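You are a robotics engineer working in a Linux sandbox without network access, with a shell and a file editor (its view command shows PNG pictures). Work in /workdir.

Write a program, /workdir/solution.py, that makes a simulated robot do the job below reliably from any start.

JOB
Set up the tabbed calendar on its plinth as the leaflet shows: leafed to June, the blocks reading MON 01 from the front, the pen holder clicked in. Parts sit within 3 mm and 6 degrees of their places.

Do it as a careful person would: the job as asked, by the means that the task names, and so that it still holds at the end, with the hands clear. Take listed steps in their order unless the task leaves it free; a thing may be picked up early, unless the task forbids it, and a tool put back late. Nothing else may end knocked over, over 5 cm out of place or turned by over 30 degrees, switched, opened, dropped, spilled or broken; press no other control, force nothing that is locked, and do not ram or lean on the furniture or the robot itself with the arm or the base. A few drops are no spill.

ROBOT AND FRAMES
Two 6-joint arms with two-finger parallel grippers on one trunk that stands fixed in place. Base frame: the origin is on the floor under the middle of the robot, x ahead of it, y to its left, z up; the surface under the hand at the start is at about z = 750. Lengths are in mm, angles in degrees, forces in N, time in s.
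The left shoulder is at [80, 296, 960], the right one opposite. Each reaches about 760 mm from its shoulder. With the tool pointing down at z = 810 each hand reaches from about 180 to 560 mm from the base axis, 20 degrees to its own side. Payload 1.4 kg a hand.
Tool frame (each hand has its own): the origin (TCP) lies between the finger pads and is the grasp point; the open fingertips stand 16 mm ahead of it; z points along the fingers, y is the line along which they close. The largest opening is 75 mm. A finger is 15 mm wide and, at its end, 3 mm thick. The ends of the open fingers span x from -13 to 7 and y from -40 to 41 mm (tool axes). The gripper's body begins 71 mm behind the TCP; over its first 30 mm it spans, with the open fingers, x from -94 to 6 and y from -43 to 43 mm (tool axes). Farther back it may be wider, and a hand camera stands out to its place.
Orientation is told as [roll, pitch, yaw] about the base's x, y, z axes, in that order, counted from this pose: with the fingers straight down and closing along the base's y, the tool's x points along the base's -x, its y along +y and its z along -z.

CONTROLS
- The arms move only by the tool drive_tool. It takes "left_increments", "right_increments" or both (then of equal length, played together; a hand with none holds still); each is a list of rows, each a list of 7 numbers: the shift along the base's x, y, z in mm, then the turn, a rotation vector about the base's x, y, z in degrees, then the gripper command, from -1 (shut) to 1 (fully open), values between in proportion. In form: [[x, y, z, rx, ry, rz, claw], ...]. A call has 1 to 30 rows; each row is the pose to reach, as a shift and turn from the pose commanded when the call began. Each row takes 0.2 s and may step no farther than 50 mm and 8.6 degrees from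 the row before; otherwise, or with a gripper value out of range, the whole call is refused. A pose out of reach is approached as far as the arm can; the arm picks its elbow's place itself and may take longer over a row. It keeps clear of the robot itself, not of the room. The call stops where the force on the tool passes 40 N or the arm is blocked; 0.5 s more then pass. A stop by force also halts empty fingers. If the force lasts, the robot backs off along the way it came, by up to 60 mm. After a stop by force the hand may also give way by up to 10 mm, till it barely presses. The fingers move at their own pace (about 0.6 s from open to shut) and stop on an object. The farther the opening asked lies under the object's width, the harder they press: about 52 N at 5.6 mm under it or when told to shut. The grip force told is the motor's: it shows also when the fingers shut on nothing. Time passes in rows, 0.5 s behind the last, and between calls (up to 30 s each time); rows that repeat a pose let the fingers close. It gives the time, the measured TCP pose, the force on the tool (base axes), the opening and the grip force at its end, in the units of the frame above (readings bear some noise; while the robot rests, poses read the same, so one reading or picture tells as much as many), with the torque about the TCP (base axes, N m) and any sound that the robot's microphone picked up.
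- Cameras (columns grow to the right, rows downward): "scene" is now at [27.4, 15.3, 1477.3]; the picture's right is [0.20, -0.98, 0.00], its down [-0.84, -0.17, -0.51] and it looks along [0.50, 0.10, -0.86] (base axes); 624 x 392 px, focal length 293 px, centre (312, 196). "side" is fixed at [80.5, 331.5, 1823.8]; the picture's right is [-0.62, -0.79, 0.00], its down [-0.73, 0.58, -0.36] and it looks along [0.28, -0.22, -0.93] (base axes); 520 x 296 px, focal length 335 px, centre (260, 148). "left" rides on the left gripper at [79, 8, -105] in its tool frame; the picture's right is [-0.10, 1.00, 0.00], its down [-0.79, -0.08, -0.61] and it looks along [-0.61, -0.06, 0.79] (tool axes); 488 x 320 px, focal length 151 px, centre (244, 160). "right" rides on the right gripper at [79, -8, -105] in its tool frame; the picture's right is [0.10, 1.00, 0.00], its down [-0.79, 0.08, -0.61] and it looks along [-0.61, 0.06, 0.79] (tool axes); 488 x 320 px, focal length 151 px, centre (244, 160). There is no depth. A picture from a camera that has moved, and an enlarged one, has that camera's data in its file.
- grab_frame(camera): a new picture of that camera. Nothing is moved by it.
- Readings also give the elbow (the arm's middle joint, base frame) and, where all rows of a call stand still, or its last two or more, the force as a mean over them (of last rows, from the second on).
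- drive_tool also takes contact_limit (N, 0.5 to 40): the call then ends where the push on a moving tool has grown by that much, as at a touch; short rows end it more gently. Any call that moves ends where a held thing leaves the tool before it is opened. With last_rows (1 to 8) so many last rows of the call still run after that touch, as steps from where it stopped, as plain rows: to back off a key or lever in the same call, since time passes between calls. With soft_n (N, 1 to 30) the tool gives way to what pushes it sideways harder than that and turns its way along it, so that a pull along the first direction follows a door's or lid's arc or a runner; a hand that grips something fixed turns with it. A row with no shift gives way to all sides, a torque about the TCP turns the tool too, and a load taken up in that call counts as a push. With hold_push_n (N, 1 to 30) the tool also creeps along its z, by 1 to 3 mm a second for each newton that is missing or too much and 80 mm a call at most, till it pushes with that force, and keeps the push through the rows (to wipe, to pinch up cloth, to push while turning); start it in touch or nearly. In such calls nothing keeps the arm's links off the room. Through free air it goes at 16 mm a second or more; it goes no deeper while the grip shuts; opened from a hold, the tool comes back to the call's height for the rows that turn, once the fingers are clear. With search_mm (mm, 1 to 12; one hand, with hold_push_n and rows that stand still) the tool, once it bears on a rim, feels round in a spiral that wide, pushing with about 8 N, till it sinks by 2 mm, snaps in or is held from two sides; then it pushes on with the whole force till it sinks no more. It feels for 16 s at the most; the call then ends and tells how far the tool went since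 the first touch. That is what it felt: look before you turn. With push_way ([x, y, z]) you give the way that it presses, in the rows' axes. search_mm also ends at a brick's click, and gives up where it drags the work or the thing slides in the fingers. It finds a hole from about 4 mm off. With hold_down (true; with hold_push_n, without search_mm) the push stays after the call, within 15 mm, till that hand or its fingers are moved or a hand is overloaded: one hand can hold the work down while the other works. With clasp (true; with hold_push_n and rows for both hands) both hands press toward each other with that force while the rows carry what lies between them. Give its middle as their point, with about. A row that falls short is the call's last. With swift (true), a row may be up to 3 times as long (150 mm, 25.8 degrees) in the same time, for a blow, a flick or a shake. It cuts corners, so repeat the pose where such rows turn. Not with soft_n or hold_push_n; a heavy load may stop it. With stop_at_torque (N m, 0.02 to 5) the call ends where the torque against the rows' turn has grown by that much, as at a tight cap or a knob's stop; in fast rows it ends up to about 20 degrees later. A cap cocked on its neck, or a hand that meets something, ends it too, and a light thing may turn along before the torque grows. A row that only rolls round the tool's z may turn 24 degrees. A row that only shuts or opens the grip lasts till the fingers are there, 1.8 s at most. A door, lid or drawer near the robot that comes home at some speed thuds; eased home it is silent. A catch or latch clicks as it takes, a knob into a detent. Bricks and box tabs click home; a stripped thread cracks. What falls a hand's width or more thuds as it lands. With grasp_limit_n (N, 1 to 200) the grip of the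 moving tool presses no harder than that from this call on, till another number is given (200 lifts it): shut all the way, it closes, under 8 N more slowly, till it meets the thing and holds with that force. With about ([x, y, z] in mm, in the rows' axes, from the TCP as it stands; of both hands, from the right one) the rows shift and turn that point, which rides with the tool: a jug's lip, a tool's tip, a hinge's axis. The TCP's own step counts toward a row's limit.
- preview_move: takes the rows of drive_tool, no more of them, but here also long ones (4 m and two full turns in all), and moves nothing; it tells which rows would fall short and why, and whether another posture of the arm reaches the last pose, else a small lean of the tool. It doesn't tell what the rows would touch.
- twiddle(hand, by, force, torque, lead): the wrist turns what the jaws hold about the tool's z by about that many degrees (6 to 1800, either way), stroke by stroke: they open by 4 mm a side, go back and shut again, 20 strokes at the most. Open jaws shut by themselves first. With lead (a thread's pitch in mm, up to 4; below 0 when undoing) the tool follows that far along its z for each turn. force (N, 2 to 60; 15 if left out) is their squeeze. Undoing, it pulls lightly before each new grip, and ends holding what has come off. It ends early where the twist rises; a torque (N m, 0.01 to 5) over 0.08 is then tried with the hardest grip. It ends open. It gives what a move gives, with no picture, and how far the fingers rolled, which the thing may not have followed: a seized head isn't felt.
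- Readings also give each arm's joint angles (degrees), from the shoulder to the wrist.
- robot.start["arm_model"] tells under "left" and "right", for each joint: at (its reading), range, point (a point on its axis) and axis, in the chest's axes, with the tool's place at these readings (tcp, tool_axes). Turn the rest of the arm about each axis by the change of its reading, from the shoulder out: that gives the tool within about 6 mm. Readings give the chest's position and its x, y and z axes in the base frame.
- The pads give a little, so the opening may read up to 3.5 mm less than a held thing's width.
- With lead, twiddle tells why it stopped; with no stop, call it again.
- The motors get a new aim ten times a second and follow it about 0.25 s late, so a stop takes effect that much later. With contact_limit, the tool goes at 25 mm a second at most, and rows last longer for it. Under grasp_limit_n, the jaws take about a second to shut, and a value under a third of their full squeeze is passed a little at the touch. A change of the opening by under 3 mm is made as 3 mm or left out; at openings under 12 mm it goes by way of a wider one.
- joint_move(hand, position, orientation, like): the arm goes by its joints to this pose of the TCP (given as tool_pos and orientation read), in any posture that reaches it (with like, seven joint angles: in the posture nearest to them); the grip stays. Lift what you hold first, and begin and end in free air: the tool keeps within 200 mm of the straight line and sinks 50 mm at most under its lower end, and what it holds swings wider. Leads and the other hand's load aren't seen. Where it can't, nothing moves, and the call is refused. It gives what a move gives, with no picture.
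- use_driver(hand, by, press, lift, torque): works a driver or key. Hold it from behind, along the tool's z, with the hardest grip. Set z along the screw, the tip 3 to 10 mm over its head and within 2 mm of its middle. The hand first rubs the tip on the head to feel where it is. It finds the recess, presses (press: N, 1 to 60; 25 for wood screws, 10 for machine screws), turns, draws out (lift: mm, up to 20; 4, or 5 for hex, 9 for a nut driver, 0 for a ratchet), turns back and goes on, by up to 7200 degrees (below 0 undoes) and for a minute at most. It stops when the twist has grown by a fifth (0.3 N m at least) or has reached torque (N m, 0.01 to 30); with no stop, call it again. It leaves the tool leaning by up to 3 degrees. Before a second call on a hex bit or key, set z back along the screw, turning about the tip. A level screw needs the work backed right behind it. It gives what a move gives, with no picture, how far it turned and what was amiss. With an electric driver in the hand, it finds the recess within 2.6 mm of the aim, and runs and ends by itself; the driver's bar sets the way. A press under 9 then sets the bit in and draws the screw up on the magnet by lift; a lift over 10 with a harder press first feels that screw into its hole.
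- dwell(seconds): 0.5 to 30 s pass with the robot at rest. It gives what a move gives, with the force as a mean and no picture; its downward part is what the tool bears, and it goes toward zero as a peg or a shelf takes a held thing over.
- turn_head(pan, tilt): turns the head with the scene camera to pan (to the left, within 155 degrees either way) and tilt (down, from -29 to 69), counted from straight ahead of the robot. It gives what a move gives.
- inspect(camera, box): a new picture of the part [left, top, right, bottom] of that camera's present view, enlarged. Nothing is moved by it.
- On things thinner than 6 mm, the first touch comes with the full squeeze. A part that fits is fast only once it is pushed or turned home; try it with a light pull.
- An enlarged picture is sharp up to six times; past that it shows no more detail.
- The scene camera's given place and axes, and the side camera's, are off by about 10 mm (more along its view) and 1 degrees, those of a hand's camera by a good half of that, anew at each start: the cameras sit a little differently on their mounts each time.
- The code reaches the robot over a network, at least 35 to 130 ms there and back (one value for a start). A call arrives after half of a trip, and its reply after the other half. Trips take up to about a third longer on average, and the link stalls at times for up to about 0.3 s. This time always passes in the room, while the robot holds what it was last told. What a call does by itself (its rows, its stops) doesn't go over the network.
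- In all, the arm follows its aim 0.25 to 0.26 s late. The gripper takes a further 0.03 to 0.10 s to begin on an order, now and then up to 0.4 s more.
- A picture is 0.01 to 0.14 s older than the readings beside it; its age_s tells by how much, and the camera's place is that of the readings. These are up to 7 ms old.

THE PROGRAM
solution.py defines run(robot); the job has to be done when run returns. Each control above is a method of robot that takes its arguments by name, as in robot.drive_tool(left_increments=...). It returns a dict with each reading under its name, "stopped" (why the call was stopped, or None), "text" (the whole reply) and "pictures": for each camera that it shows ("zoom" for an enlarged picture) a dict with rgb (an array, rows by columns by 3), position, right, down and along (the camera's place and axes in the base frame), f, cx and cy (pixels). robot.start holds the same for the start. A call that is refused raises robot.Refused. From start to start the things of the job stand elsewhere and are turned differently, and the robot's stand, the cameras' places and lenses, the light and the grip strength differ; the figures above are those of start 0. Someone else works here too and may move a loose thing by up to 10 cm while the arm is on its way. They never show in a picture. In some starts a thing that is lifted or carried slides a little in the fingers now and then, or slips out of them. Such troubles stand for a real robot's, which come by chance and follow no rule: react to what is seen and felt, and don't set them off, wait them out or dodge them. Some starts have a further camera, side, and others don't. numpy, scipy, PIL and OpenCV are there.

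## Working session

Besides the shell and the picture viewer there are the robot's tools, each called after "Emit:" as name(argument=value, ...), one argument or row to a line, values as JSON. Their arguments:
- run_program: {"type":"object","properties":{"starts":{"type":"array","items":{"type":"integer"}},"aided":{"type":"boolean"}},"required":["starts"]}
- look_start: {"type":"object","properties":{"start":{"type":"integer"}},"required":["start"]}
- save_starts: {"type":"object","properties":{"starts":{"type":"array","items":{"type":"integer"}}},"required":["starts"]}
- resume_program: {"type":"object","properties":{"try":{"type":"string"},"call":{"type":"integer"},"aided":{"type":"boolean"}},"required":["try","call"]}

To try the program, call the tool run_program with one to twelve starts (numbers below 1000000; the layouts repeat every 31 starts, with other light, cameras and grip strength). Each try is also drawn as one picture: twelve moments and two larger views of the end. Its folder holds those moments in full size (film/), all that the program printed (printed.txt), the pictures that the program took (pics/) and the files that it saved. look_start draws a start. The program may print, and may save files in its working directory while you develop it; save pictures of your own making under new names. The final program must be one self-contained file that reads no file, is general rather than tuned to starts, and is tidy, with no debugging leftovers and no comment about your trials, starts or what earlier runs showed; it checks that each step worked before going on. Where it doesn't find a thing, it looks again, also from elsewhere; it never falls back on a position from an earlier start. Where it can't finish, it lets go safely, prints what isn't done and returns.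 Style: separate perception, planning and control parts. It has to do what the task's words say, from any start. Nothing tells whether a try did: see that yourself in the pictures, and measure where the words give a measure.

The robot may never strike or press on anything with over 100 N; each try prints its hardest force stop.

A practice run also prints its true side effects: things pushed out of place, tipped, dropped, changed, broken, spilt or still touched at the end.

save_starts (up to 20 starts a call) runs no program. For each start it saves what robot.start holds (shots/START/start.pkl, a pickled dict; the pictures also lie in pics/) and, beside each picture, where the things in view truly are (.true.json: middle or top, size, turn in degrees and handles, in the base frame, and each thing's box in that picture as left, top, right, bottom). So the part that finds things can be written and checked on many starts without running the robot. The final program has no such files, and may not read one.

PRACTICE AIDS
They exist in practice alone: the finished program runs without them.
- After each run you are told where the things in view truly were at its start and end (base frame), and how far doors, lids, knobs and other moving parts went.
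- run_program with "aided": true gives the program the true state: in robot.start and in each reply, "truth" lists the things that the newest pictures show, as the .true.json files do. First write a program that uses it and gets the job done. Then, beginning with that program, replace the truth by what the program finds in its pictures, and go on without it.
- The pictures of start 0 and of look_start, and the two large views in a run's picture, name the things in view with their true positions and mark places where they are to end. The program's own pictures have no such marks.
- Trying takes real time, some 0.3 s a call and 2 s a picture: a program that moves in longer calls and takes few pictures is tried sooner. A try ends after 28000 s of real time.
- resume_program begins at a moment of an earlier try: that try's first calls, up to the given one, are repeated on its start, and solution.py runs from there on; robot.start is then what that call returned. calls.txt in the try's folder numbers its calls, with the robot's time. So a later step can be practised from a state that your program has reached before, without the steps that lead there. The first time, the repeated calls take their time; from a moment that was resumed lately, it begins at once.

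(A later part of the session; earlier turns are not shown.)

Emit:
run_program(
  starts=[93,94,95,96,97,98,99,100,101,102],
  aided=true,
)

```text
start 93: the program ran to its end; ended at 626 s after 493 calls; force stops 0; side effects: none; picture: runs/087_start93/film.png
truly, at the start (base frame, mm): calendar plinth middle [469.0, 116.0, 764.0], turned -90.0 degrees; date cube middle [420.0, -233.0, 770.0], turned 65.0 degrees; tabbed calendar middle [438.0, 453.0, 794.0], turned -90.0 degrees; weekday block middle [387.0, -141.0, 770.0], turned -3.0 degrees; date cube middle [323.0, -6.0, 770.0], turned -24.0 degrees; desk pen middle [540.0, -177.0, 827.0], turned -90.0 degrees; pen holder middle [541.0, -119.0, 807.0], turned -90.0 degrees; pen middle [440.0, -510.0, 755.0], turned -10.0 degrees; pen middle [400.0, -555.0, 755.0], turned 5.0 degrees; desk pad middle [441.0, 153.0, 752.0], turned -90.0 degrees; highlighter middle [420.0, -605.0, 759.0], turned -4.0 degrees; back board middle [426.0, 453.0, 792.0], turned to -0.0 degrees (shut 0.0, open 28.0); tabbed january leaf middle [447.0, 451.0, 798.0], turned to -0.0 degrees (shut 0.0, open 329.0); tabbed march leaf middle [447.0, 451.0, 798.0], turned to -0.0 degrees (shut 0.0, open 329.0); tabbed may leaf middle [447.0, 451.0, 797.0], turned to -0.0 degrees (shut 0.0, open 329.0); tabbed july leaf middle [448.0, 451.0, 797.0], turned to -0.0 degrees (shut 0.0, open 329.0)
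truly, at the end (base frame, mm): calendar plinth middle [469.0, 116.0, 764.0], turned -90.0 degrees; date cube middle [406.0, 138.0, 782.0], turned -90.0 degrees; tabbed calendar middle [480.0, 133.0, 855.0], turned -90.0 degrees; weekday block middle [407.0, 196.0, 782.0], turned -90.0 degrees; date cube middle [406.0, 98.0, 782.0], turned -90.0 degrees; desk pen middle [416.0, -19.0, 846.0], turned -89.0 degrees; pen holder middle [416.0, -19.0, 791.0], turned -53.0 degrees; pen middle [400.0, -555.0, 755.0], turned 5.0 degrees; memo block middle [467.0, 453.0, 773.0], turned -90.0 degrees; pen middle [440.0, -510.0, 755.0], turned -10.0 degrees; highlighter middle [420.0, -605.0, 759.0], turned -4.0 degrees; pad of post slips middle [370.0, -750.0, 754.0], turned -86.0 degrees; sticky notes middle [590.0, -580.0, 755.0], turned -78.0 degrees
truly, parts that move: back board turns from 0 (shut) to 28 (open) degrees: -0 at the start, -0 to 28 on the way, 28 at the end; tabbed january leaf turns from 0 (shut) to 329 (open) degrees: -0 at the start, -0 to 329.6 on the way, 329.2 at the end; tabbed march leaf turns from 0 (shut) to 329 (open) degrees: -0 at the start, -0 to 329.2 on the way, 329.2 at the end; tabbed may leaf turns from 0 (shut) to 329 (open) degrees: -0 at the start, -0 to 329.2 on the way, 329.2 at the end; tabbed july leaf turns from 0 (shut) to 329 (open) degrees: -0 at the start, -0 to -0 on the way, -0 at the end; tabbed february leaf turns from 0 (shut) to 329 (open) degrees: -0 at the start, -0 to 329.4 on the way, 329.2 at the end; tabbed april leaf turns from 0 (shut) to 329 (open) degrees: -0 at the start, -0 to 329.2 on the way, 329.2 at the end; tabbed june leaf turns from 0 (shut) to 329 (open) degrees: -0 at the start, -0 to -0 on the way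, -0 at the end
Trouble: the weekday block is not where it was.
The calendar is set up.

start 94: the program ran to its end; ended at 598 s after 455 calls; force stops 0; side effects: none; picture: runs/087_start94/film.png
truly, at the start (base frame, mm): calendar plinth middle [446.0, 68.0, 764.0], turned -94.0 degrees; date cube middle [398.0, -157.0, 770.0], turned -68.0 degrees; tabbed calendar middle [426.0, 386.0, 794.0], turned -90.0 degrees; weekday block middle [357.0, -223.0, 770.0], turned -82.0 degrees; date cube middle [472.0, -331.0, 770.0], turned 153.0 degrees; desk pen middle [526.0, -244.0, 827.0], turned -90.0 degrees; pen holder middle [527.0, -186.0, 807.0], turned -90.0 degrees; desk pad middle [429.0, 86.0, 752.0], turned -90.0 degrees; pen middle [440.0, -610.0, 755.0], turned -10.0 degrees; pen middle [400.0, -655.0, 755.0], turned 5.0 degrees; back board middle [415.0, 386.0, 792.0], turned to -0.0 degrees (shut 0.0, open 28.0); tabbed january leaf middle [435.0, 384.0, 798.0], turned to -0.0 degrees (shut 0.0, open 329.0); tabbed march leaf middle [436.0, 384.0, 798.0], turned to -0.0 degrees (shut 0.0, open 329.0); tabbed may leaf middle [436.0, 384.0, 797.0], turned to -0.0 degrees (shut 0.0, open 329.0); tabbed july leaf middle [436.0, 384.0, 797.0], turned to -0.0 degrees (shut 0.0, open 329.0); tabbed september leaf middle [437.0, 384.0, 796.0], turned to -0.0 degrees (shut 0.0, open 329.0)
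truly, at the end (base frame, mm): calendar plinth middle [446.0, 68.0, 764.0], turned -94.0 degrees; date cube middle [385.0, 96.0, 782.0], turned -94.0 degrees; tabbed calendar middle [459.0, 84.0, 855.0], turned -95.0 degrees; weekday block middle [389.0, 153.0, 782.0], turned -94.0 degrees; date cube middle [382.0, 54.0, 782.0], turned -95.0 degrees; desk pen middle [381.0, -62.0, 846.0], turned 98.0 degrees; pen holder middle [383.0, -62.0, 791.0], turned -64.0 degrees; memo block middle [456.0, 386.0, 773.0], turned -91.0 degrees; pen middle [400.0, -655.0, 755.0], turned 5.0 degrees; pen middle [440.0, -610.0, 755.0], turned -10.0 degrees; highlighter middle [420.0, -705.0, 759.0], turned -4.0 degrees
truly, parts that move: back board turns from 0 (shut) to 28 (open) degrees: -0 at the start, -0 to 28 on the way, 28 at the end; tabbed january leaf turns from 0 (shut) to 329 (open) degrees: -0 at the start, -0 to 330.1 on the way, 329.2 at the end; tabbed march leaf turns from 0 (shut) to 329 (open) degrees: -0 at the start, -0 to 329.7 on the way, 329.2 at the end; tabbed may leaf turns from 0 (shut) to 329 (open) degrees: -0 at the start, -0 to 329.3 on the way, 329.2 at the end; tabbed july leaf turns from 0 (shut) to 329 (open) degrees: -0 at the start, -0 to -0 on the way, -0 at the end; tabbed september leaf turns from 0 (shut) to 329 (open) degrees: -0 at the start, -0 to -0 on the way, -0 at the end; tabbed february leaf turns from 0 (shut) to 329 (open) degrees: -0 at the start, -0 to 329.8 on the way, 329.2 at the end; tabbed april leaf turns from 0 (shut) to 329 (open) degrees: -0 at the start, -0 to 329.6 on the way, 329.2 at the end
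The calendar is set up.

start 95: the program ran to its end; ended at 606 s after 485 calls; force stops 0; side effects: none; picture: runs/087_start95/film.png
truly, at the start (base frame, mm): calendar plinth middle [470.0, -62.0, 764.0], turned 98.0 degrees; date cube middle [318.0, -32.0, 770.0], turned -13.0 degrees; tabbed calendar middle [426.0, 247.0, 794.0], turned -90.0 degrees; weekday block middle [365.0, -364.0, 770.0], turned -82.0 degrees; date cube middle [289.0, -281.0, 770.0], turned 43.0 degrees; desk pen middle [534.0, -383.0, 827.0], turned -90.0 degrees; pen holder middle [535.0, -325.0, 807.0], turned -90.0 degrees; desk pad middle [433.0, -53.0, 752.0], turned -90.0 degrees; back board middle [415.0, 246.0, 792.0], turned to -0.0 degrees (shut 0.0, open 28.0); tabbed january leaf middle [435.0, 245.0, 798.0], turned to -0.0 degrees (shut 0.0, open 329.0); tabbed march leaf middle [435.0, 245.0, 798.0], turned to -0.0 degrees (shut 0.0, open 329.0); tabbed may leaf middle [436.0, 245.0, 797.0], turned to -0.0 degrees (shut 0.0, open 329.0); tabbed july leaf middle [436.0, 245.0, 797.0], turned to -0.0 degrees (shut 0.0, open 329.0); tabbed september leaf middle [436.0, 245.0, 796.0], turned to -0.0 degrees (shut 0.0, open 329.0); tabbed november leaf middle [437.0, 245.0, 796.0], turned to -0.0 degrees (shut 0.0, open 329.0); tabbed february leaf middle [435.0, 249.0, 798.0], turned to -0.0 degrees (shut 0.0, open 329.0)
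truly, at the end (base frame, mm): calendar plinth middle [457.0, -91.0, 764.0], turned -90.0 degrees; date cube middle [395.0, -68.0, 782.0], turned -90.0 degrees; tabbed calendar middle [469.0, -72.0, 855.0], turned -91.0 degrees; weekday block middle [394.0, -11.0, 782.0], turned -90.0 degrees; date cube middle [394.0, -110.0, 782.0], turned -90.0 degrees; desk pen middle [401.0, -225.0, 846.0], turned -59.0 degrees; pen holder middle [404.0, -225.0, 791.0], turned 90.0 degrees; memo block middle [445.0, 247.0, 773.0], turned -94.0 degrees; pen middle [440.0, -710.0, 755.0], turned -10.0 degrees; pen middle [400.0, -755.0, 755.0], turned 5.0 degrees; drilled block middle [532.0, -354.0, 772.0], turned -91.0 degrees; highlighter middle [420.0, -805.0, 759.0], turned -4.0 degrees
truly, parts that move: back board turns from 0 (shut) to 28 (open) degrees: -0 at the start, -0 to 28 on the way, 28 at the end; tabbed january leaf turns from 0 (shut) to 329 (open) degrees: -0 at the start, -0 to 330.2 on the way, 329.2 at the end; tabbed march leaf turns from 0 (shut) to 329 (open) degrees: -0 at the start, -0 to 329.6 on the way, 329.2 at the end; tabbed may leaf turns from 0 (shut) to 329 (open) degrees: -0 at the start, -0 to 329.2 on the way, 329.2 at the end; tabbed july leaf turns from 0 (shut) to 329 (open) degrees: -0 at the start, -0 to -0 on the way, -0 at the end; tabbed september leaf turns from 0 (shut) to 329 (open) degrees: -0 at the start, -0 to -0 on the way, -0 at the end; tabbed november leaf turns from 0 (shut) to 329 (open) degrees: -0 at the start, -0 to -0 on the way, -0 at the end; tabbed february leaf turns from 0 (shut) to 329 (open) degrees: -0 at the start, -0 to 330.2 on the way, 329.2 at the end
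Trouble: the pen holder did not sink into its hole.
The calendar is set up.

start 96: the program ran to its end; ended at 569 s after 473 calls; force stops 0; side effects: none; picture: runs/087_start96/film.png
truly, at the start (base frame, mm): calendar plinth middle [510.0, 42.0, 764.0], turned -90.0 degrees; date cube middle [654.0, -266.0, 768.0], turned 10.0 degrees; tabbed calendar middle [480.0, 379.0, 794.0], turned -90.0 degrees; weekday block middle [396.0, -213.0, 770.0], turned -174.0 degrees; date cube middle [467.0, -317.0, 770.0], turned -122.0 degrees; desk pen middle [579.0, -251.0, 827.0], turned -90.0 degrees; pen holder middle [580.0, -193.0, 807.0], turned -90.0 degrees; desk pad middle [482.0, 79.0, 752.0], turned -90.0 degrees; back board middle [468.0, 379.0, 792.0], turned to -0.0 degrees (shut 0.0, open 28.0); tabbed january leaf middle [488.0, 377.0, 798.0], turned to -0.0 degrees (shut 0.0, open 329.0); tabbed march leaf middle [489.0, 377.0, 798.0], turned to -0.0 degrees (shut 0.0, open 329.0); tabbed may leaf middle [489.0, 377.0, 797.0], turned to -0.0 degrees (shut 0.0, open 329.0); tabbed july leaf middle [489.0, 377.0, 797.0], turned to -0.0 degrees (shut 0.0, open 329.0); tabbed september leaf middle [490.0, 377.0, 796.0], turned to -0.0 degrees (shut 0.0, open 329.0); tabbed november leaf middle [490.0, 377.0, 796.0], turned to -0.0 degrees (shut 0.0, open 329.0); tabbed february leaf middle [488.0, 381.0, 798.0], turned to -0.0 degrees (shut 0.0, open 329.0)
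truly, at the end (base frame, mm): calendar plinth middle [509.0, 41.0, 764.0], turned -90.0 degrees; date cube middle [447.0, 64.0, 782.0], turned -90.0 degrees; tabbed calendar middle [520.0, 58.0, 855.0], turned -90.0 degrees; weekday block middle [447.0, 121.0, 782.0], turned -90.0 degrees; date cube middle [446.0, 22.0, 782.0], turned -90.0 degrees; desk pen middle [455.0, -94.0, 846.0], turned -71.0 degrees; pen holder middle [455.0, -93.0, 791.0], turned -138.0 degrees; memo block middle [507.0, 379.0, 773.0], turned -91.0 degrees; pen middle [450.0, -655.0, 755.0], turned 5.0 degrees; pen middle [490.0, -610.0, 755.0], turned -10.0 degrees; highlighter middle [470.0, -705.0, 759.0], turned -4.0 degrees
truly, parts that move: back board turns from 0 (shut) to 28 (open) degrees: -0 at the start, -0 to 28 on the way, 28 at the end; tabbed january leaf turns from 0 (shut) to 329 (open) degrees: -0 at the start, -0 to 329.4 on the way, 329.2 at the end; tabbed march leaf turns from 0 (shut) to 329 (open) degrees: -0 at the start, -0 to 329.3 on the way, 329.2 at the end; tabbed may leaf turns from 0 (shut) to 329 (open) degrees: -0 at the start, -0 to 329.3 on the way, 329.2 at the end; tabbed july leaf turns from 0 (shut) to 329 (open) degrees: -0 at the start, -0 to -0 on the way, -0 at the end; tabbed september leaf turns from 0 (shut) to 329 (open) degrees: -0 at the start, -0 to -0 on the way, -0 at the end; tabbed november leaf turns from 0 (shut) to 329 (open) degrees: -0 at the start, -0 to -0 on the way, -0 at the end; tabbed february leaf turns from 0 (shut) to 329 (open) degrees: -0 at the start, -0 to 329.3 on the way, 329.2 at the end
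The calendar is set up.

start 97: the program ran to its end; ended at 550 s after 425 calls; force stops 0; side effects: none; picture: runs/087_start97/film.png
truly, at the start (base frame, mm): calendar plinth middle [464.0, -58.0, 764.0], turned -89.0 degrees; date cube middle [351.0, -436.0, 770.0], turned -138.0 degrees; tabbed calendar middle [427.0, 279.0, 794.0], turned -89.0 degrees; weekday block middle [403.0, -339.0, 770.0], turned -92.0 degrees; date cube middle [293.0, -216.0, 770.0], turned -32.0 degrees; desk pen middle [539.0, -350.0, 827.0], turned -89.0 degrees; pen holder middle [539.0, -292.0, 807.0], turned -89.0 degrees; desk pad middle [435.0, -21.0, 752.0], turned -89.0 degrees; back board middle [415.0, 279.0, 792.0], turned to -0.0 degrees (shut 0.0, open 28.0); tabbed january leaf middle [436.0, 277.0, 798.0], turned to -0.0 degrees (shut 0.0, open 329.0); tabbed march leaf middle [436.0, 277.0, 798.0], turned to -0.0 degrees (shut 0.0, open 329.0); tabbed may leaf middle [436.0, 277.0, 797.0], turned to -0.0 degrees (shut 0.0, open 329.0); tabbed july leaf middle [437.0, 277.0, 797.0], turned to -0.0 degrees (shut 0.0, open 329.0); tabbed september leaf middle [437.0, 277.0, 796.0], turned to -0.0 degrees (shut 0.0, open 329.0); tabbed november leaf middle [437.0, 277.0, 796.0], turned to -0.0 degrees (shut 0.0, open 329.0); tabbed february leaf middle [435.0, 281.0, 798.0], turned to -0.0 degrees (shut 0.0, open 329.0)
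truly, at the end (base frame, mm): calendar plinth middle [463.0, -58.0, 764.0], turned -89.0 degrees; date cube middle [401.0, -36.0, 782.0], turned -89.0 degrees; tabbed calendar middle [475.0, -40.0, 855.0], turned -90.0 degrees; weekday block middle [400.0, 21.0, 782.0], turned -89.0 degrees; date cube middle [402.0, -77.0, 782.0], turned -89.0 degrees; desk pen middle [414.0, -193.0, 846.0], turned -59.0 degrees; pen holder middle [412.0, -193.0, 791.0], turned 91.0 degrees; memo block middle [448.0, 279.0, 773.0], turned -93.0 degrees; pen middle [440.0, -660.0, 755.0], turned -10.0 degrees; pen middle [400.0, -705.0, 755.0], turned 5.0 degrees; highlighter middle [420.0, -755.0, 759.0], turned -4.0 degrees; drilled block middle [538.0, -321.0, 772.0], turned -90.0 degrees
truly, parts that move: back board turns from 0 (shut) to 28 (open) degrees: -0 at the start, -0 to 28 on the way, 28 at the end; tabbed january leaf turns from 0 (shut) to 329 (open) degrees: -0 at the start, -0 to 330.1 on the way, 329.2 at the end; tabbed march leaf turns from 0 (shut) to 329 (open) degrees: -0 at the start, -0 to 329.6 on the way, 329.2 at the end; tabbed may leaf turns from 0 (shut) to 329 (open) degrees: -0 at the start, -0 to 329.2 on the way, 329.2 at the end; tabbed july leaf turns from 0 (shut) to 329 (open) degrees: -0 at the start, -0 to -0 on the way, -0 at the end; tabbed september leaf turns from 0 (shut) to 329 (open) degrees: -0 at the start, -0 to -0 on the way, -0 at the end; tabbed november leaf turns from 0 (shut) to 329 (open) degrees: -0 at the start, -0 to -0 on the way, -0 at the end; tabbed february leaf turns from 0 (shut) to 329 (open) degrees: -0 at the start, -0 to 330.1 on the way, 329.2 at the end
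Trouble: the calendar's back board has swung in.
The calendar is set up.

start 98: the program ran to its end; ended at 671 s after 526 calls; force stops 0; side effects: none; picture: runs/087_start98/film.png
truly, at the start (base frame, mm): calendar plinth middle [462.0, 94.0, 764.0], turned -90.0 degrees; date cube middle [609.0, -228.0, 768.0], turned 103.0 degrees; tabbed calendar middle [431.0, 432.0, 794.0], turned -90.0 degrees; weekday block middle [363.0, -178.0, 770.0], turned -82.0 degrees; date cube middle [390.0, -264.0, 770.0], turned -168.0 degrees; desk pen middle [532.0, -199.0, 827.0], turned -90.0 degrees; pen holder middle [533.0, -141.0, 807.0], turned -90.0 degrees; desk pad middle [435.0, 132.0, 752.0], turned -90.0 degrees; pen middle [400.0, -555.0, 755.0], turned 5.0 degrees; pen middle [440.0, -510.0, 755.0], turned -10.0 degrees; highlighter middle [420.0, -605.0, 759.0], turned -4.0 degrees; back board middle [420.0, 432.0, 792.0], turned to -0.0 degrees (shut 0.0, open 28.0); tabbed january leaf middle [440.0, 430.0, 798.0], turned to -0.0 degrees (shut 0.0, open 329.0); tabbed march leaf middle [441.0, 430.0, 798.0], turned to -0.0 degrees (shut 0.0, open 329.0); tabbed may leaf middle [441.0, 430.0, 797.0], turned to -0.0 degrees (shut 0.0, open 329.0); tabbed july leaf middle [441.0, 430.0, 797.0], turned to -0.0 degrees (shut 0.0, open 329.0)
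truly, at the end (base frame, mm): calendar plinth middle [462.0, 94.0, 764.0], turned -90.0 degrees; date cube middle [400.0, 116.0, 782.0], turned -90.0 degrees; tabbed calendar middle [474.0, 113.0, 855.0], turned -91.0 degrees; weekday block middle [400.0, 173.0, 782.0], turned -90.0 degrees; date cube middle [399.0, 76.0, 782.0], turned -90.0 degrees; desk pen middle [408.0, -39.0, 846.0], turned -61.0 degrees; pen holder middle [409.0, -41.0, 791.0], turned -79.0 degrees; pen middle [400.0, -555.0, 755.0], turned 5.0 degrees; memo block middle [461.0, 431.0, 773.0], turned -91.0 degrees; pen middle [440.0, -510.0, 755.0], turned -10.0 degrees; highlighter middle [420.0, -605.0, 759.0], turned -4.0 degrees; pad of post slips middle [370.0, -750.0, 754.0], turned -86.0 degrees; sticky notes middle [590.0, -580.0, 755.0], turned -78.0 degrees
truly, parts that move: back board turns from 0 (shut) to 28 (open) degrees: -0 at the start, -0 to 28 on the way, 28 at the end; tabbed january leaf turns from 0 (shut) to 329 (open) degrees: -0 at the start, -0 to 329.9 on the way, 329.2 at the end; tabbed march leaf turns from 0 (shut) to 329 (open) degrees: -0 at the start, -0 to 329.7 on the way, 329.2 at the end; tabbed may leaf turns from 0 (shut) to 329 (open) degrees: -0 at the start, -0 to 329.3 on the way, 329.2 at the end; tabbed july leaf turns from 0 (shut) to 329 (open) degrees: -0 at the start, -0 to -0 on the way, -0 at the end; tabbed february leaf turns from 0 (shut) to 329 (open) degrees: -0 at the start, -0 to 329.9 on the way, 329.2 at the end; tabbed april leaf turns from 0 (shut) to 329 (open) degrees: -0 at the start, -0 to 329.7 on the way, 329.2 at the end; tabbed june leaf turns from 0 (shut) to 329 (open) degrees: -0 at the start, -0 to -0 on the way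, -0 at the end
Trouble: the weekday block did not sink into its pocket.
Trouble: the white cube is not where it was.
The calendar is set up.

start 99: the program ran to its end; ended at 605 s after 428 calls; force stops 0; side effects: none; picture: runs/087_start99/film.png
truly, at the start (base frame, mm): calendar plinth middle [505.0, 39.0, 764.0], turned -90.0 degrees; date cube middle [455.0, -334.0, 770.0], turned 112.0 degrees; tabbed calendar middle [473.0, 377.0, 794.0], turned -90.0 degrees; weekday block middle [407.0, -233.0, 770.0], turned -82.0 degrees; date cube middle [339.0, -297.0, 770.0], turned -173.0 degrees; desk pen middle [576.0, -253.0, 827.0], turned -90.0 degrees; pen holder middle [577.0, -195.0, 807.0], turned -90.0 degrees; desk pad middle [477.0, 77.0, 752.0], turned -90.0 degrees; back board middle [462.0, 377.0, 792.0], turned to -0.0 degrees (shut 0.0, open 28.0); tabbed january leaf middle [482.0, 375.0, 798.0], turned to -0.0 degrees (shut 0.0, open 329.0); tabbed march leaf middle [482.0, 375.0, 798.0], turned to -0.0 degrees (shut 0.0, open 329.0); tabbed may leaf middle [483.0, 375.0, 797.0], turned to -0.0 degrees (shut 0.0, open 329.0); tabbed july leaf middle [483.0, 375.0, 797.0], turned to -0.0 degrees (shut 0.0, open 329.0); tabbed september leaf middle [483.0, 375.0, 796.0], turned to -0.0 degrees (shut 0.0, open 329.0); pen middle [450.0, -655.0, 755.0], turned 5.0 degrees; tabbed november leaf middle [484.0, 375.0, 796.0], turned to -0.0 degrees (shut 0.0, open 329.0)
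truly, at the end (base frame, mm): calendar plinth middle [505.0, 137.0, 764.0], turned -90.0 degrees; date cube middle [455.0, -334.0, 770.0], turned 112.0 degrees; tabbed calendar middle [435.0, 146.0, 778.0], turned -130.0 degrees; weekday block middle [407.0, -233.0, 770.0], turned -82.0 degrees; date cube middle [339.0, -297.0, 770.0], turned -173.0 degrees; desk pen middle [576.0, -253.0, 827.0], turned -90.0 degrees; pen holder middle [577.0, -195.0, 807.0], turned -90.0 degrees; memo block middle [502.0, 377.0, 773.0], turned -91.0 degrees; pen middle [490.0, -610.0, 755.0], turned -10.0 degrees; pen middle [450.0, -655.0, 755.0], turned 5.0 degrees; highlighter middle [470.0, -705.0, 759.0], turned -4.0 degrees
truly, parts that move: back board turns from 0 (shut) to 28 (open) degrees: -0 at the start, -0 to -0 on the way, -0 at the end; tabbed january leaf turns from 0 (shut) to 329 (open) degrees: -0 at the start, -0 to -0 on the way, -0 at the end; tabbed march leaf turns from 0 (shut) to 329 (open) degrees: -0 at the start, -0 to -0 on the way, -0 at the end; tabbed may leaf turns from 0 (shut) to 329 (open) degrees: -0 at the start, -0 to -0 on the way, -0 at the end; tabbed july leaf turns from 0 (shut) to 329 (open) degrees: -0 at the start, -0 to -0 on the way, -0 at the end; tabbed september leaf turns from 0 (shut) to 329 (open) degrees: -0 at the start, -0 to -0 on the way, -0 at the end; tabbed november leaf turns from 0 (shut) to 329 (open) degrees: -0 at the start, -0 to -0 on the way, -0 at the end; tabbed february leaf turns from 0 (shut) to 329 (open) degrees: -0 at the start, -0 to -0 on the way, -0 at the end
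Trouble: the calendar's back board has swung in.
Trouble: the left hand can't see the calendar over the plinth.
Trouble: the calendar's back board has swung in.
Trouble: there is no way for the calendar.
Not done: standing the calendar in the grooves; leafing to June; centring the calendar; seating the weekday block; seating the white cube; seating the red cube; seating the pen holder; seating the desk pen.

start 100: the program ran to its end; ended at 545 s after 464 calls; force stops 0; side effects: none; picture: runs/087_start100/film.png
truly, at the start (base frame, mm): calendar plinth middle [459.0, 45.0, 764.0], turned -90.0 degrees; date cube middle [275.0, 0.0, 770.0], turned 40.0 degrees; tabbed calendar middle [428.0, 382.0, 794.0], turned -90.0 degrees; weekday block middle [354.0, -212.0, 770.0], turned 173.0 degrees; date cube middle [295.0, -82.0, 770.0], turned 81.0 degrees; desk pen middle [529.0, -248.0, 827.0], turned -90.0 degrees; pen holder middle [530.0, -190.0, 807.0], turned -90.0 degrees; desk pad middle [431.0, 82.0, 752.0], turned -90.0 degrees; back board middle [417.0, 382.0, 792.0], turned to -0.0 degrees (shut 0.0, open 28.0); tabbed january leaf middle [437.0, 380.0, 798.0], turned to -0.0 degrees (shut 0.0, open 329.0); tabbed march leaf middle [437.0, 380.0, 798.0], turned to -0.0 degrees (shut 0.0, open 329.0); tabbed may leaf middle [437.0, 380.0, 797.0], turned to -0.0 degrees (shut 0.0, open 329.0); tabbed july leaf middle [438.0, 380.0, 797.0], turned to -0.0 degrees (shut 0.0, open 329.0); tabbed september leaf middle [438.0, 380.0, 796.0], turned to -0.0 degrees (shut 0.0, open 329.0); tabbed november leaf middle [438.0, 380.0, 796.0], turned to -0.0 degrees (shut 0.0, open 329.0); tabbed february leaf middle [437.0, 384.0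, 798.0], turned to -0.0 degrees (shut 0.0, open 329.0)
truly, at the end (base frame, mm): calendar plinth middle [459.0, 44.0, 764.0], turned -90.0 degrees; date cube middle [396.0, 67.0, 782.0], turned -90.0 degrees; tabbed calendar middle [470.0, 62.0, 855.0], turned -91.0 degrees; weekday block middle [396.0, 124.0, 782.0], turned -90.0 degrees; date cube middle [396.0, 27.0, 782.0], turned -90.0 degrees; desk pen middle [401.0, -93.0, 847.0], turned -76.0 degrees; pen holder middle [404.0, -90.0, 792.0], turned -133.0 degrees; memo block middle [457.0, 382.0, 773.0], turned -91.0 degrees; pen middle [400.0, -605.0, 755.0], turned 5.0 degrees; pen middle [440.0, -560.0, 755.0], turned -10.0 degrees; highlighter middle [420.0, -655.0, 759.0], turned -4.0 degrees; pad of post slips middle [370.0, -800.0, 754.0], turned -86.0 degrees
truly, parts that move: back board turns from 0 (shut) to 28 (open) degrees: -0 at the start, -0 to 28 on the way, 28 at the end; tabbed january leaf turns from 0 (shut) to 329 (open) degrees: -0 at the start, -0 to 329.9 on the way, 329.2 at the end; tabbed march leaf turns from 0 (shut) to 329 (open) degrees: -0 at the start, -0 to 329.3 on the way, 329.2 at the end; tabbed may leaf turns from 0 (shut) to 329 (open) degrees: -0 at the start, -0 to 329.2 on the way, 329.2 at the end; tabbed july leaf turns from 0 (shut) to 329 (open) degrees: -0 at the start, -0 to -0 on the way, -0 at the end; tabbed september leaf turns from 0 (shut) to 329 (open) degrees: -0 at the start, -0 to -0 on the way, -0 at the end; tabbed november leaf turns from 0 (shut) to 329 (open) degrees: -0 at the start, -0 to -0 on the way, -0 at the end; tabbed february leaf turns from 0 (shut) to 329 (open) degrees: -0 at the start, -0 to 329.4 on the way, 329.2 at the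 end
The calendar is set up.

start 101: the program ran to its end; ended at 516 s after 427 calls; force stops 0; side effects: none; picture: runs/087_start101/film.png
truly, at the start (base frame, mm): calendar plinth middle [455.0, -82.0, 764.0], turned -90.0 degrees; date cube middle [443.0, -450.0, 770.0], turned 46.0 degrees; tabbed calendar middle [423.0, 256.0, 794.0], turned -90.0 degrees; weekday block middle [356.0, -354.0, 770.0], turned -82.0 degrees; date cube middle [296.0, -284.0, 770.0], turned -98.0 degrees; desk pen middle [525.0, -375.0, 827.0], turned -90.0 degrees; pen holder middle [526.0, -317.0, 807.0], turned -90.0 degrees; desk pad middle [427.0, -44.0, 752.0], turned -90.0 degrees; back board middle [412.0, 256.0, 792.0], turned to -0.0 degrees (shut 0.0, open 28.0); tabbed january leaf middle [432.0, 254.0, 798.0], turned to -0.0 degrees (shut 0.0, open 329.0); tabbed march leaf middle [432.0, 254.0, 798.0], turned to -0.0 degrees (shut 0.0, open 329.0); tabbed may leaf middle [433.0, 254.0, 797.0], turned to -0.0 degrees (shut 0.0, open 329.0); tabbed july leaf middle [433.0, 254.0, 797.0], turned to -0.0 degrees (shut 0.0, open 329.0); tabbed september leaf middle [433.0, 254.0, 796.0], turned to -0.0 degrees (shut 0.0, open 329.0); tabbed november leaf middle [434.0, 254.0, 796.0], turned to -0.0 degrees (shut 0.0, open 329.0); tabbed february leaf middle [432.0, 257.0, 798.0], turned to -0.0 degrees (shut 0.0, open 329.0)
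truly, at the end (base frame, mm): calendar plinth middle [454.0, -82.0, 764.0], turned -90.0 degrees; date cube middle [392.0, -59.0, 782.0], turned -90.0 degrees; tabbed calendar middle [466.0, -64.0, 855.0], turned -91.0 degrees; weekday block middle [392.0, -2.0, 782.0], turned -90.0 degrees; date cube middle [392.0, -100.0, 782.0], turned -90.0 degrees; desk pen middle [401.0, -214.0, 846.0], turned -74.0 degrees; pen holder middle [401.0, -216.0, 791.0], turned 104.0 degrees; memo block middle [440.0, 257.0, 773.0], turned -95.0 degrees; pen middle [440.0, -710.0, 755.0], turned -10.0 degrees; drilled block middle [523.0, -345.0, 772.0], turned -90.0 degrees; pen middle [400.0, -755.0, 755.0], turned 5.0 degrees; highlighter middle [420.0, -805.0, 759.0], turned -4.0 degrees
truly, parts that move: back board turns from 0 (shut) to 28 (open) degrees: -0 at the start, -0 to 28 on the way, 28 at the end; tabbed january leaf turns from 0 (shut) to 329 (open) degrees: -0 at the start, -0 to 329.8 on the way, 329.2 at the end; tabbed march leaf turns from 0 (shut) to 329 (open) degrees: -0 at the start, -0 to 329.5 on the way, 329.2 at the end; tabbed may leaf turns from 0 (shut) to 329 (open) degrees: -0 at the start, -0 to 329.2 on the way, 329.2 at the end; tabbed july leaf turns from 0 (shut) to 329 (open) degrees: -0 at the start, -0 to -0 on the way, -0 at the end; tabbed september leaf turns from 0 (shut) to 329 (open) degrees: -0 at the start, -0 to -0 on the way, -0 at the end; tabbed november leaf turns from 0 (shut) to 329 (open) degrees: -0 at the start, -0 to -0 on the way, -0 at the end; tabbed february leaf turns from 0 (shut) to 329 (open) degrees: -0 at the start, -0 to 329.8 on the way, 329.2 at the end
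The calendar is set up.

start 102: the program ran to its end; ended at 530 s after 413 calls; force stops 0; side effects: none; picture: runs/087_start102/film.png
truly, at the start (base frame, mm): calendar plinth middle [459.0, 31.0, 764.0], turned -90.0 degrees; date cube middle [318.0, -33.0, 770.0], turned 39.0 degrees; tabbed calendar middle [425.0, 369.0, 794.0], turned -90.0 degrees; weekday block middle [349.0, -227.0, 770.0], turned -41.0 degrees; date cube middle [426.0, -369.0, 769.0], turned 150.0 degrees; desk pen middle [533.0, -261.0, 827.0], turned -90.0 degrees; pen holder middle [533.0, -203.0, 807.0], turned -90.0 degrees; desk pad middle [431.0, 69.0, 752.0], turned -90.0 degrees; pen middle [440.0, -610.0, 755.0], turned -10.0 degrees; pen middle [400.0, -655.0, 755.0], turned 5.0 degrees; back board middle [413.0, 369.0, 792.0], turned to -0.0 degrees (shut 0.0, open 28.0); tabbed january leaf middle [434.0, 367.0, 798.0], turned to -0.0 degrees (shut 0.0, open 329.0); tabbed march leaf middle [434.0, 367.0, 798.0], turned to -0.0 degrees (shut 0.0, open 329.0); tabbed may leaf middle [434.0, 367.0, 797.0], turned to -0.0 degrees (shut 0.0, open 329.0); tabbed july leaf middle [434.0, 367.0, 797.0], turned to -0.0 degrees (shut 0.0, open 329.0); tabbed september leaf middle [435.0, 367.0, 796.0], turned to -0.0 degrees (shut 0.0, open 329.0)
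truly, at the end (base frame, mm): calendar plinth middle [459.0, 32.0, 764.0], turned -90.0 degrees; date cube middle [396.0, 55.0, 782.0], turned -90.0 degrees; tabbed calendar middle [471.0, 50.0, 855.0], turned -90.0 degrees; weekday block middle [396.0, 111.0, 782.0], turned -90.0 degrees; date cube middle [396.0, 13.0, 782.0], turned -90.0 degrees; desk pen middle [404.0, -99.0, 846.0], turned -75.0 degrees; pen holder middle [405.0, -102.0, 791.0], turned -75.0 degrees; memo block middle [454.0, 369.0, 773.0], turned -90.0 degrees; pen middle [400.0, -655.0, 755.0], turned 5.0 degrees; pen middle [440.0, -610.0, 755.0], turned -10.0 degrees; highlighter middle [420.0, -705.0, 759.0], turned -4.0 degrees
truly, parts that move: back board turns from 0 (shut) to 28 (open) degrees: -0 at the start, -0 to 27.4 on the way, 27.4 at the end; tabbed january leaf turns from 0 (shut) to 329 (open) degrees: -0 at the start, -0 to 330.3 on the way, 329.7 at the end; tabbed march leaf turns from 0 (shut) to 329 (open) degrees: -0 at the start, -0 to 330.1 on the way, 329.7 at the end; tabbed may leaf turns from 0 (shut) to 329 (open) degrees: -0 at the start, -0 to 329.8 on the way, 329.7 at the end; tabbed july leaf turns from 0 (shut) to 329 (open) degrees: -0 at the start, -0 to -0 on the way, -0 at the end; tabbed september leaf turns from 0 (shut) to 329 (open) degrees: -0 at the start, -0 to -0 on the way, -0 at the end; tabbed february leaf turns from 0 (shut) to 329 (open) degrees: -0 at the start, -0 to 330.3 on the way, 329.7 at the end; tabbed april leaf turns from 0 (shut) to 329 (open) degrees: -0 at the start, -0 to 330.1 on the way, 329.7 at the end
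Trouble: the weekday block is not where it was.
The calendar is set up.
```

```bash
cd /workdir && ./sd 087; tail -qn1 runs/087*/printed.txt
```

```text
== 087_start100

END cube[-0.3 -0.6 -0.3] 0/0 cale[-0.4 -0.3 -0.8] -1/76 bloc[-0.4 -0.6 -0.3] 0/0 cube[-1.3 -0.6 -0.3] 0/0 pen[2.4 -4.7 1. ] 14/4 hold[-0.6 -1.7 1. ] -43/2
== 087_start101

END cube[-0.3 0.4 -0.3] 0/0 cale[-0.4 0.7 -0.8] -1/76 bloc[-0.4 0.4 -0.3] 0/0 cube[-0.3 0.4 -0.3] 0/0 pen[-2.6 0.3 0. ] 16/3 hold[-0.6 0.3 0. ] -166/0
== 087_start102
TROUBLE seat_weekday the weekday block is not where it was call 179
END cube[-0.3 -0.6 -0.3] 0/0 cale[-0.4 0.7 -0.8] 0/76 bloc[0.6 -0.6 -0.3] 0/0 cube[0.7 -0.6 -0.3] 0/0 pen[-3.6 -1.7 0. ] 15/2 hold[-0.6 -0.7 0. ] 15/2
== 087_start93
TROUBLE seat_weekday the weekday block is not where it was call 200
END cube[0.7 -0.6 -0.3] 0/0 cale[0.6 -0.3 -0.8] 0/76 bloc[-0.4 0.4 -0.3] 0/0 cube[-0.3 -0.6 -0.3] 0/0 pen[0.4 0.3 0. ] 1/0 hold[0.4 0.3 0. ] 37/0
== 087_start94

END cube[-1. -0.4 -0.3] 0/0 cale[0.7 0.6 -0.8] -1/76 bloc[-1.2 -0.4 -0.3] 0/0 cube[0.1 -0.5 -0.3] -1/0 pen[-0.4 -2.5 0. ] -168/2 hold[-0.5 -0.5 0. ] 30/0
== 087_start95
move_plinth None call 84
TROUBLE seat_holder the pen holder did not sink into its hole call 368
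END cube[-0.3 0.4 -0.3] 0/0 cale[-1.4 0.7 -0.8] -1/76 bloc[-0.4 -0.6 -0.3] 0/0 cube[0.7 -0.6 -0.3] 0/0 pen[-0.6 -2.7 0. ] 31/3 hold[-0.6 0.3 0. ] -180/0
== 087_start96

END cube[-0.3 0.4 -0.3] 0/0 cale[0.6 -0.3 -0.8] 0/76 bloc[-0.4 0.4 -0.3] 0/0 cube[0.7 -0.6 -0.3] 0/0 pen[0.4 -0.7 0. ] 19/1 hold[-0.6 -0.7 0. ] -48/2
== 087_start97
TROUBLE stand_calendar the calendar's back board has swung in call 101
END cube[-0.4 0.8 -0.3] 0/0 cale[-0.2 1. -0.8] -1/76 bloc[-0.5 0.8 -0.3] 0/0 cube[-0.4 1.1 -0.3] 0/0 pen[-0.5 2. 0. ] 30/2 hold[-0.5 -0. 0. ] -180/0
== 087_start98
TROUBLE seat_weekday the weekday block did not sink into its pocket call 204
TROUBLE seat_white the white cube is not where it was call 307
END cube[0.7 0.4 -0.3] 0/0 cale[-1.4 0.7 -0.8] -1/76 bloc[0.6 0.4 -0.3] 0/0 cube[-0.3 -0.6 -0.3] 0/0 pen[-1.6 -0.7 0. ] 29/2 hold[0.4 0.3 0. ] 11/0
== 087_start99
TROUBLE stand_calendar the calendar's back board has swung in call 238
TROUBLE stand_calendar the left hand can't see the calendar over the plinth call 309
TROUBLE stand_calendar the calendar's back board has swung in call 407
TROUBLE stand_calendar there is no way for the calendar call 421
END cale[-37.4 1.7 2.2] 1/77
The calendar is set up.
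The calendar is set up.
The calendar is set up.
The calendar is set up.
The calendar is set up.
The calendar is set up.
The calendar is set up.
The calendar is set up.
The calendar is set up.
Not done: standing the calendar in the grooves; leafing to June; centring the calendar; seating the weekday block; seating the white cube; seating the red cube; seating the pen holder; seating the desk pen.
```

```bash
cd /workdir && for d in runs/087*; do echo -n "$(basename $d): "; grep -E "^## is_seated_(holder|pen).*hold\[" $d/log.txt | sed -E 's/^## is_seated_([a-z]+) ([TF]).*call ([0-9]+).*hold\[.*\/([0-9]+)/\1\2@\3:\4/' | head -4 | tr '\n' ' '; grep -h "snap" $d/trace.txt | sed -E 's/.*F \[.*, (.*)\].*/snapF \1/' | tr '\n' ' '; grep "hover pen" $d/log.txt | sed -E 's/ +/ /g; s/.*believed//; s/grip.*call/call/'; done; echo; grep -E '^##' runs/087_start99/log.txt | sed -E 's/ +/ /g' | cut -c1-120
```

```text
087_start100: holderF@378:2 holderT@407:2 penF@410:2 penT@450:2 snapF 14.7  [ 0.2 -4.3 0.8] tilt 1 0 toolz [-0.1 0.3 -1. ] call 435
087_start101: holderF@342:1 holderT@373:0 penF@376:0 penT@413:0 snapF 17.1  [ 1.7 2.2 -0.2] tilt 2 0 toolz [ 0. 0. -1.] call 400
087_start102: holderF@332:1 holderT@361:2 penF@364:2 penT@399:2 snapF 15.4  [-2.6 -4.2 3.3] tilt 1 0 toolz [-0.1 0.3 -1. ] call 385
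087_start93: holderF@412:4 holderT@440:0 penF@443:0 penT@479:0 snapF 15.3  [ 1.5 -4.5 0.7] tilt 2 0 toolz [-0.1 0.3 -1. ] call 464
087_start94: holderF@367:2 holderT@397:0 penF@400:0 penT@441:0 snapF 16.0  [-1.8 -1.8 -1.4] tilt 1 0 toolz [-0. -0. -1.] call 426
087_start95: holderF@405:2 holderT@433:0 penF@436:0 penT@471:0 snapF 16.4  [ 1.7 -6.7 3.7] tilt 2 0 toolz [-0.1 0.3 -1. ] call 458
087_start96: holderF@383:2 holderT@412:2 penF@415:2 penT@459:2 snapF 15.7  [ 0.3 -2.1 -3.1] tilt 0 1 toolz [ 0.2 0.2 -1. ] call 443
087_start97: holderF@343:1 holderT@373:0 penF@376:0 penT@411:0 snapF 14.5  [ 0.4 -1. -0.9] tilt 1 0 toolz [-0.1 0.3 -1. ] call 397
087_start98: holderF@446:1 holderT@476:0 penF@479:0 penT@512:0 snapF 15.9  [-0.7 -0.3 -2.5] tilt 1 0 toolz [ 0. 0. -1.] call 498
087_start99: 
## is_ready False call 2 t 4.1 
## get_ready None call 58 t 82.2 
## is_ready False call 58 t 82.2 
## get_ready None call 99 t 145.8 
## is_ready False call 99 t 145.8 
## get_ready None call 142 t 207.3 
## is_ready True call 142 t 207.3 
## plinth_is_handy True call 143 t 207.3 
## calendar_stands False call 143 t 207.3 
## stand_calendar None call 207 t 294.4 
## calendar_stands False [2.4 0. 0. ] m0 call 215 t 302.6 cale[ 2.6 1.7 -0.8] 1/76
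## TROUBLE stand_calendar the calendar's back board has swung in call 238 t 339.0 [0.0, 11.6]
## calendar_stands False call 247 t 351.6 
## TROUBLE stand_calendar the left hand can't see the calendar over the plinth call 309 t 428.8 [0.0, 11.2]
## calendar_stands False call 316 t 436.8 cale[-37.4 0.7 5.2] 1/78
## stand_calendar None call 380 t 524.5 
## calendar_stands False [-38.8 1.9 0. ] m0 call 384 t 533.9 cale[-37.4 1.7 2.2] 1/77
## TROUBLE stand_calendar the calendar's back board has swung in call 407 t 566.6 [0.0, 11.6]
## calendar_stands False call 416 t 578.2 
## TROUBLE stand_calendar there is no way for the calendar call 421 t 587.5 [0.0, 11.6]
## calendar_stands False call 423 t 587.5 
```

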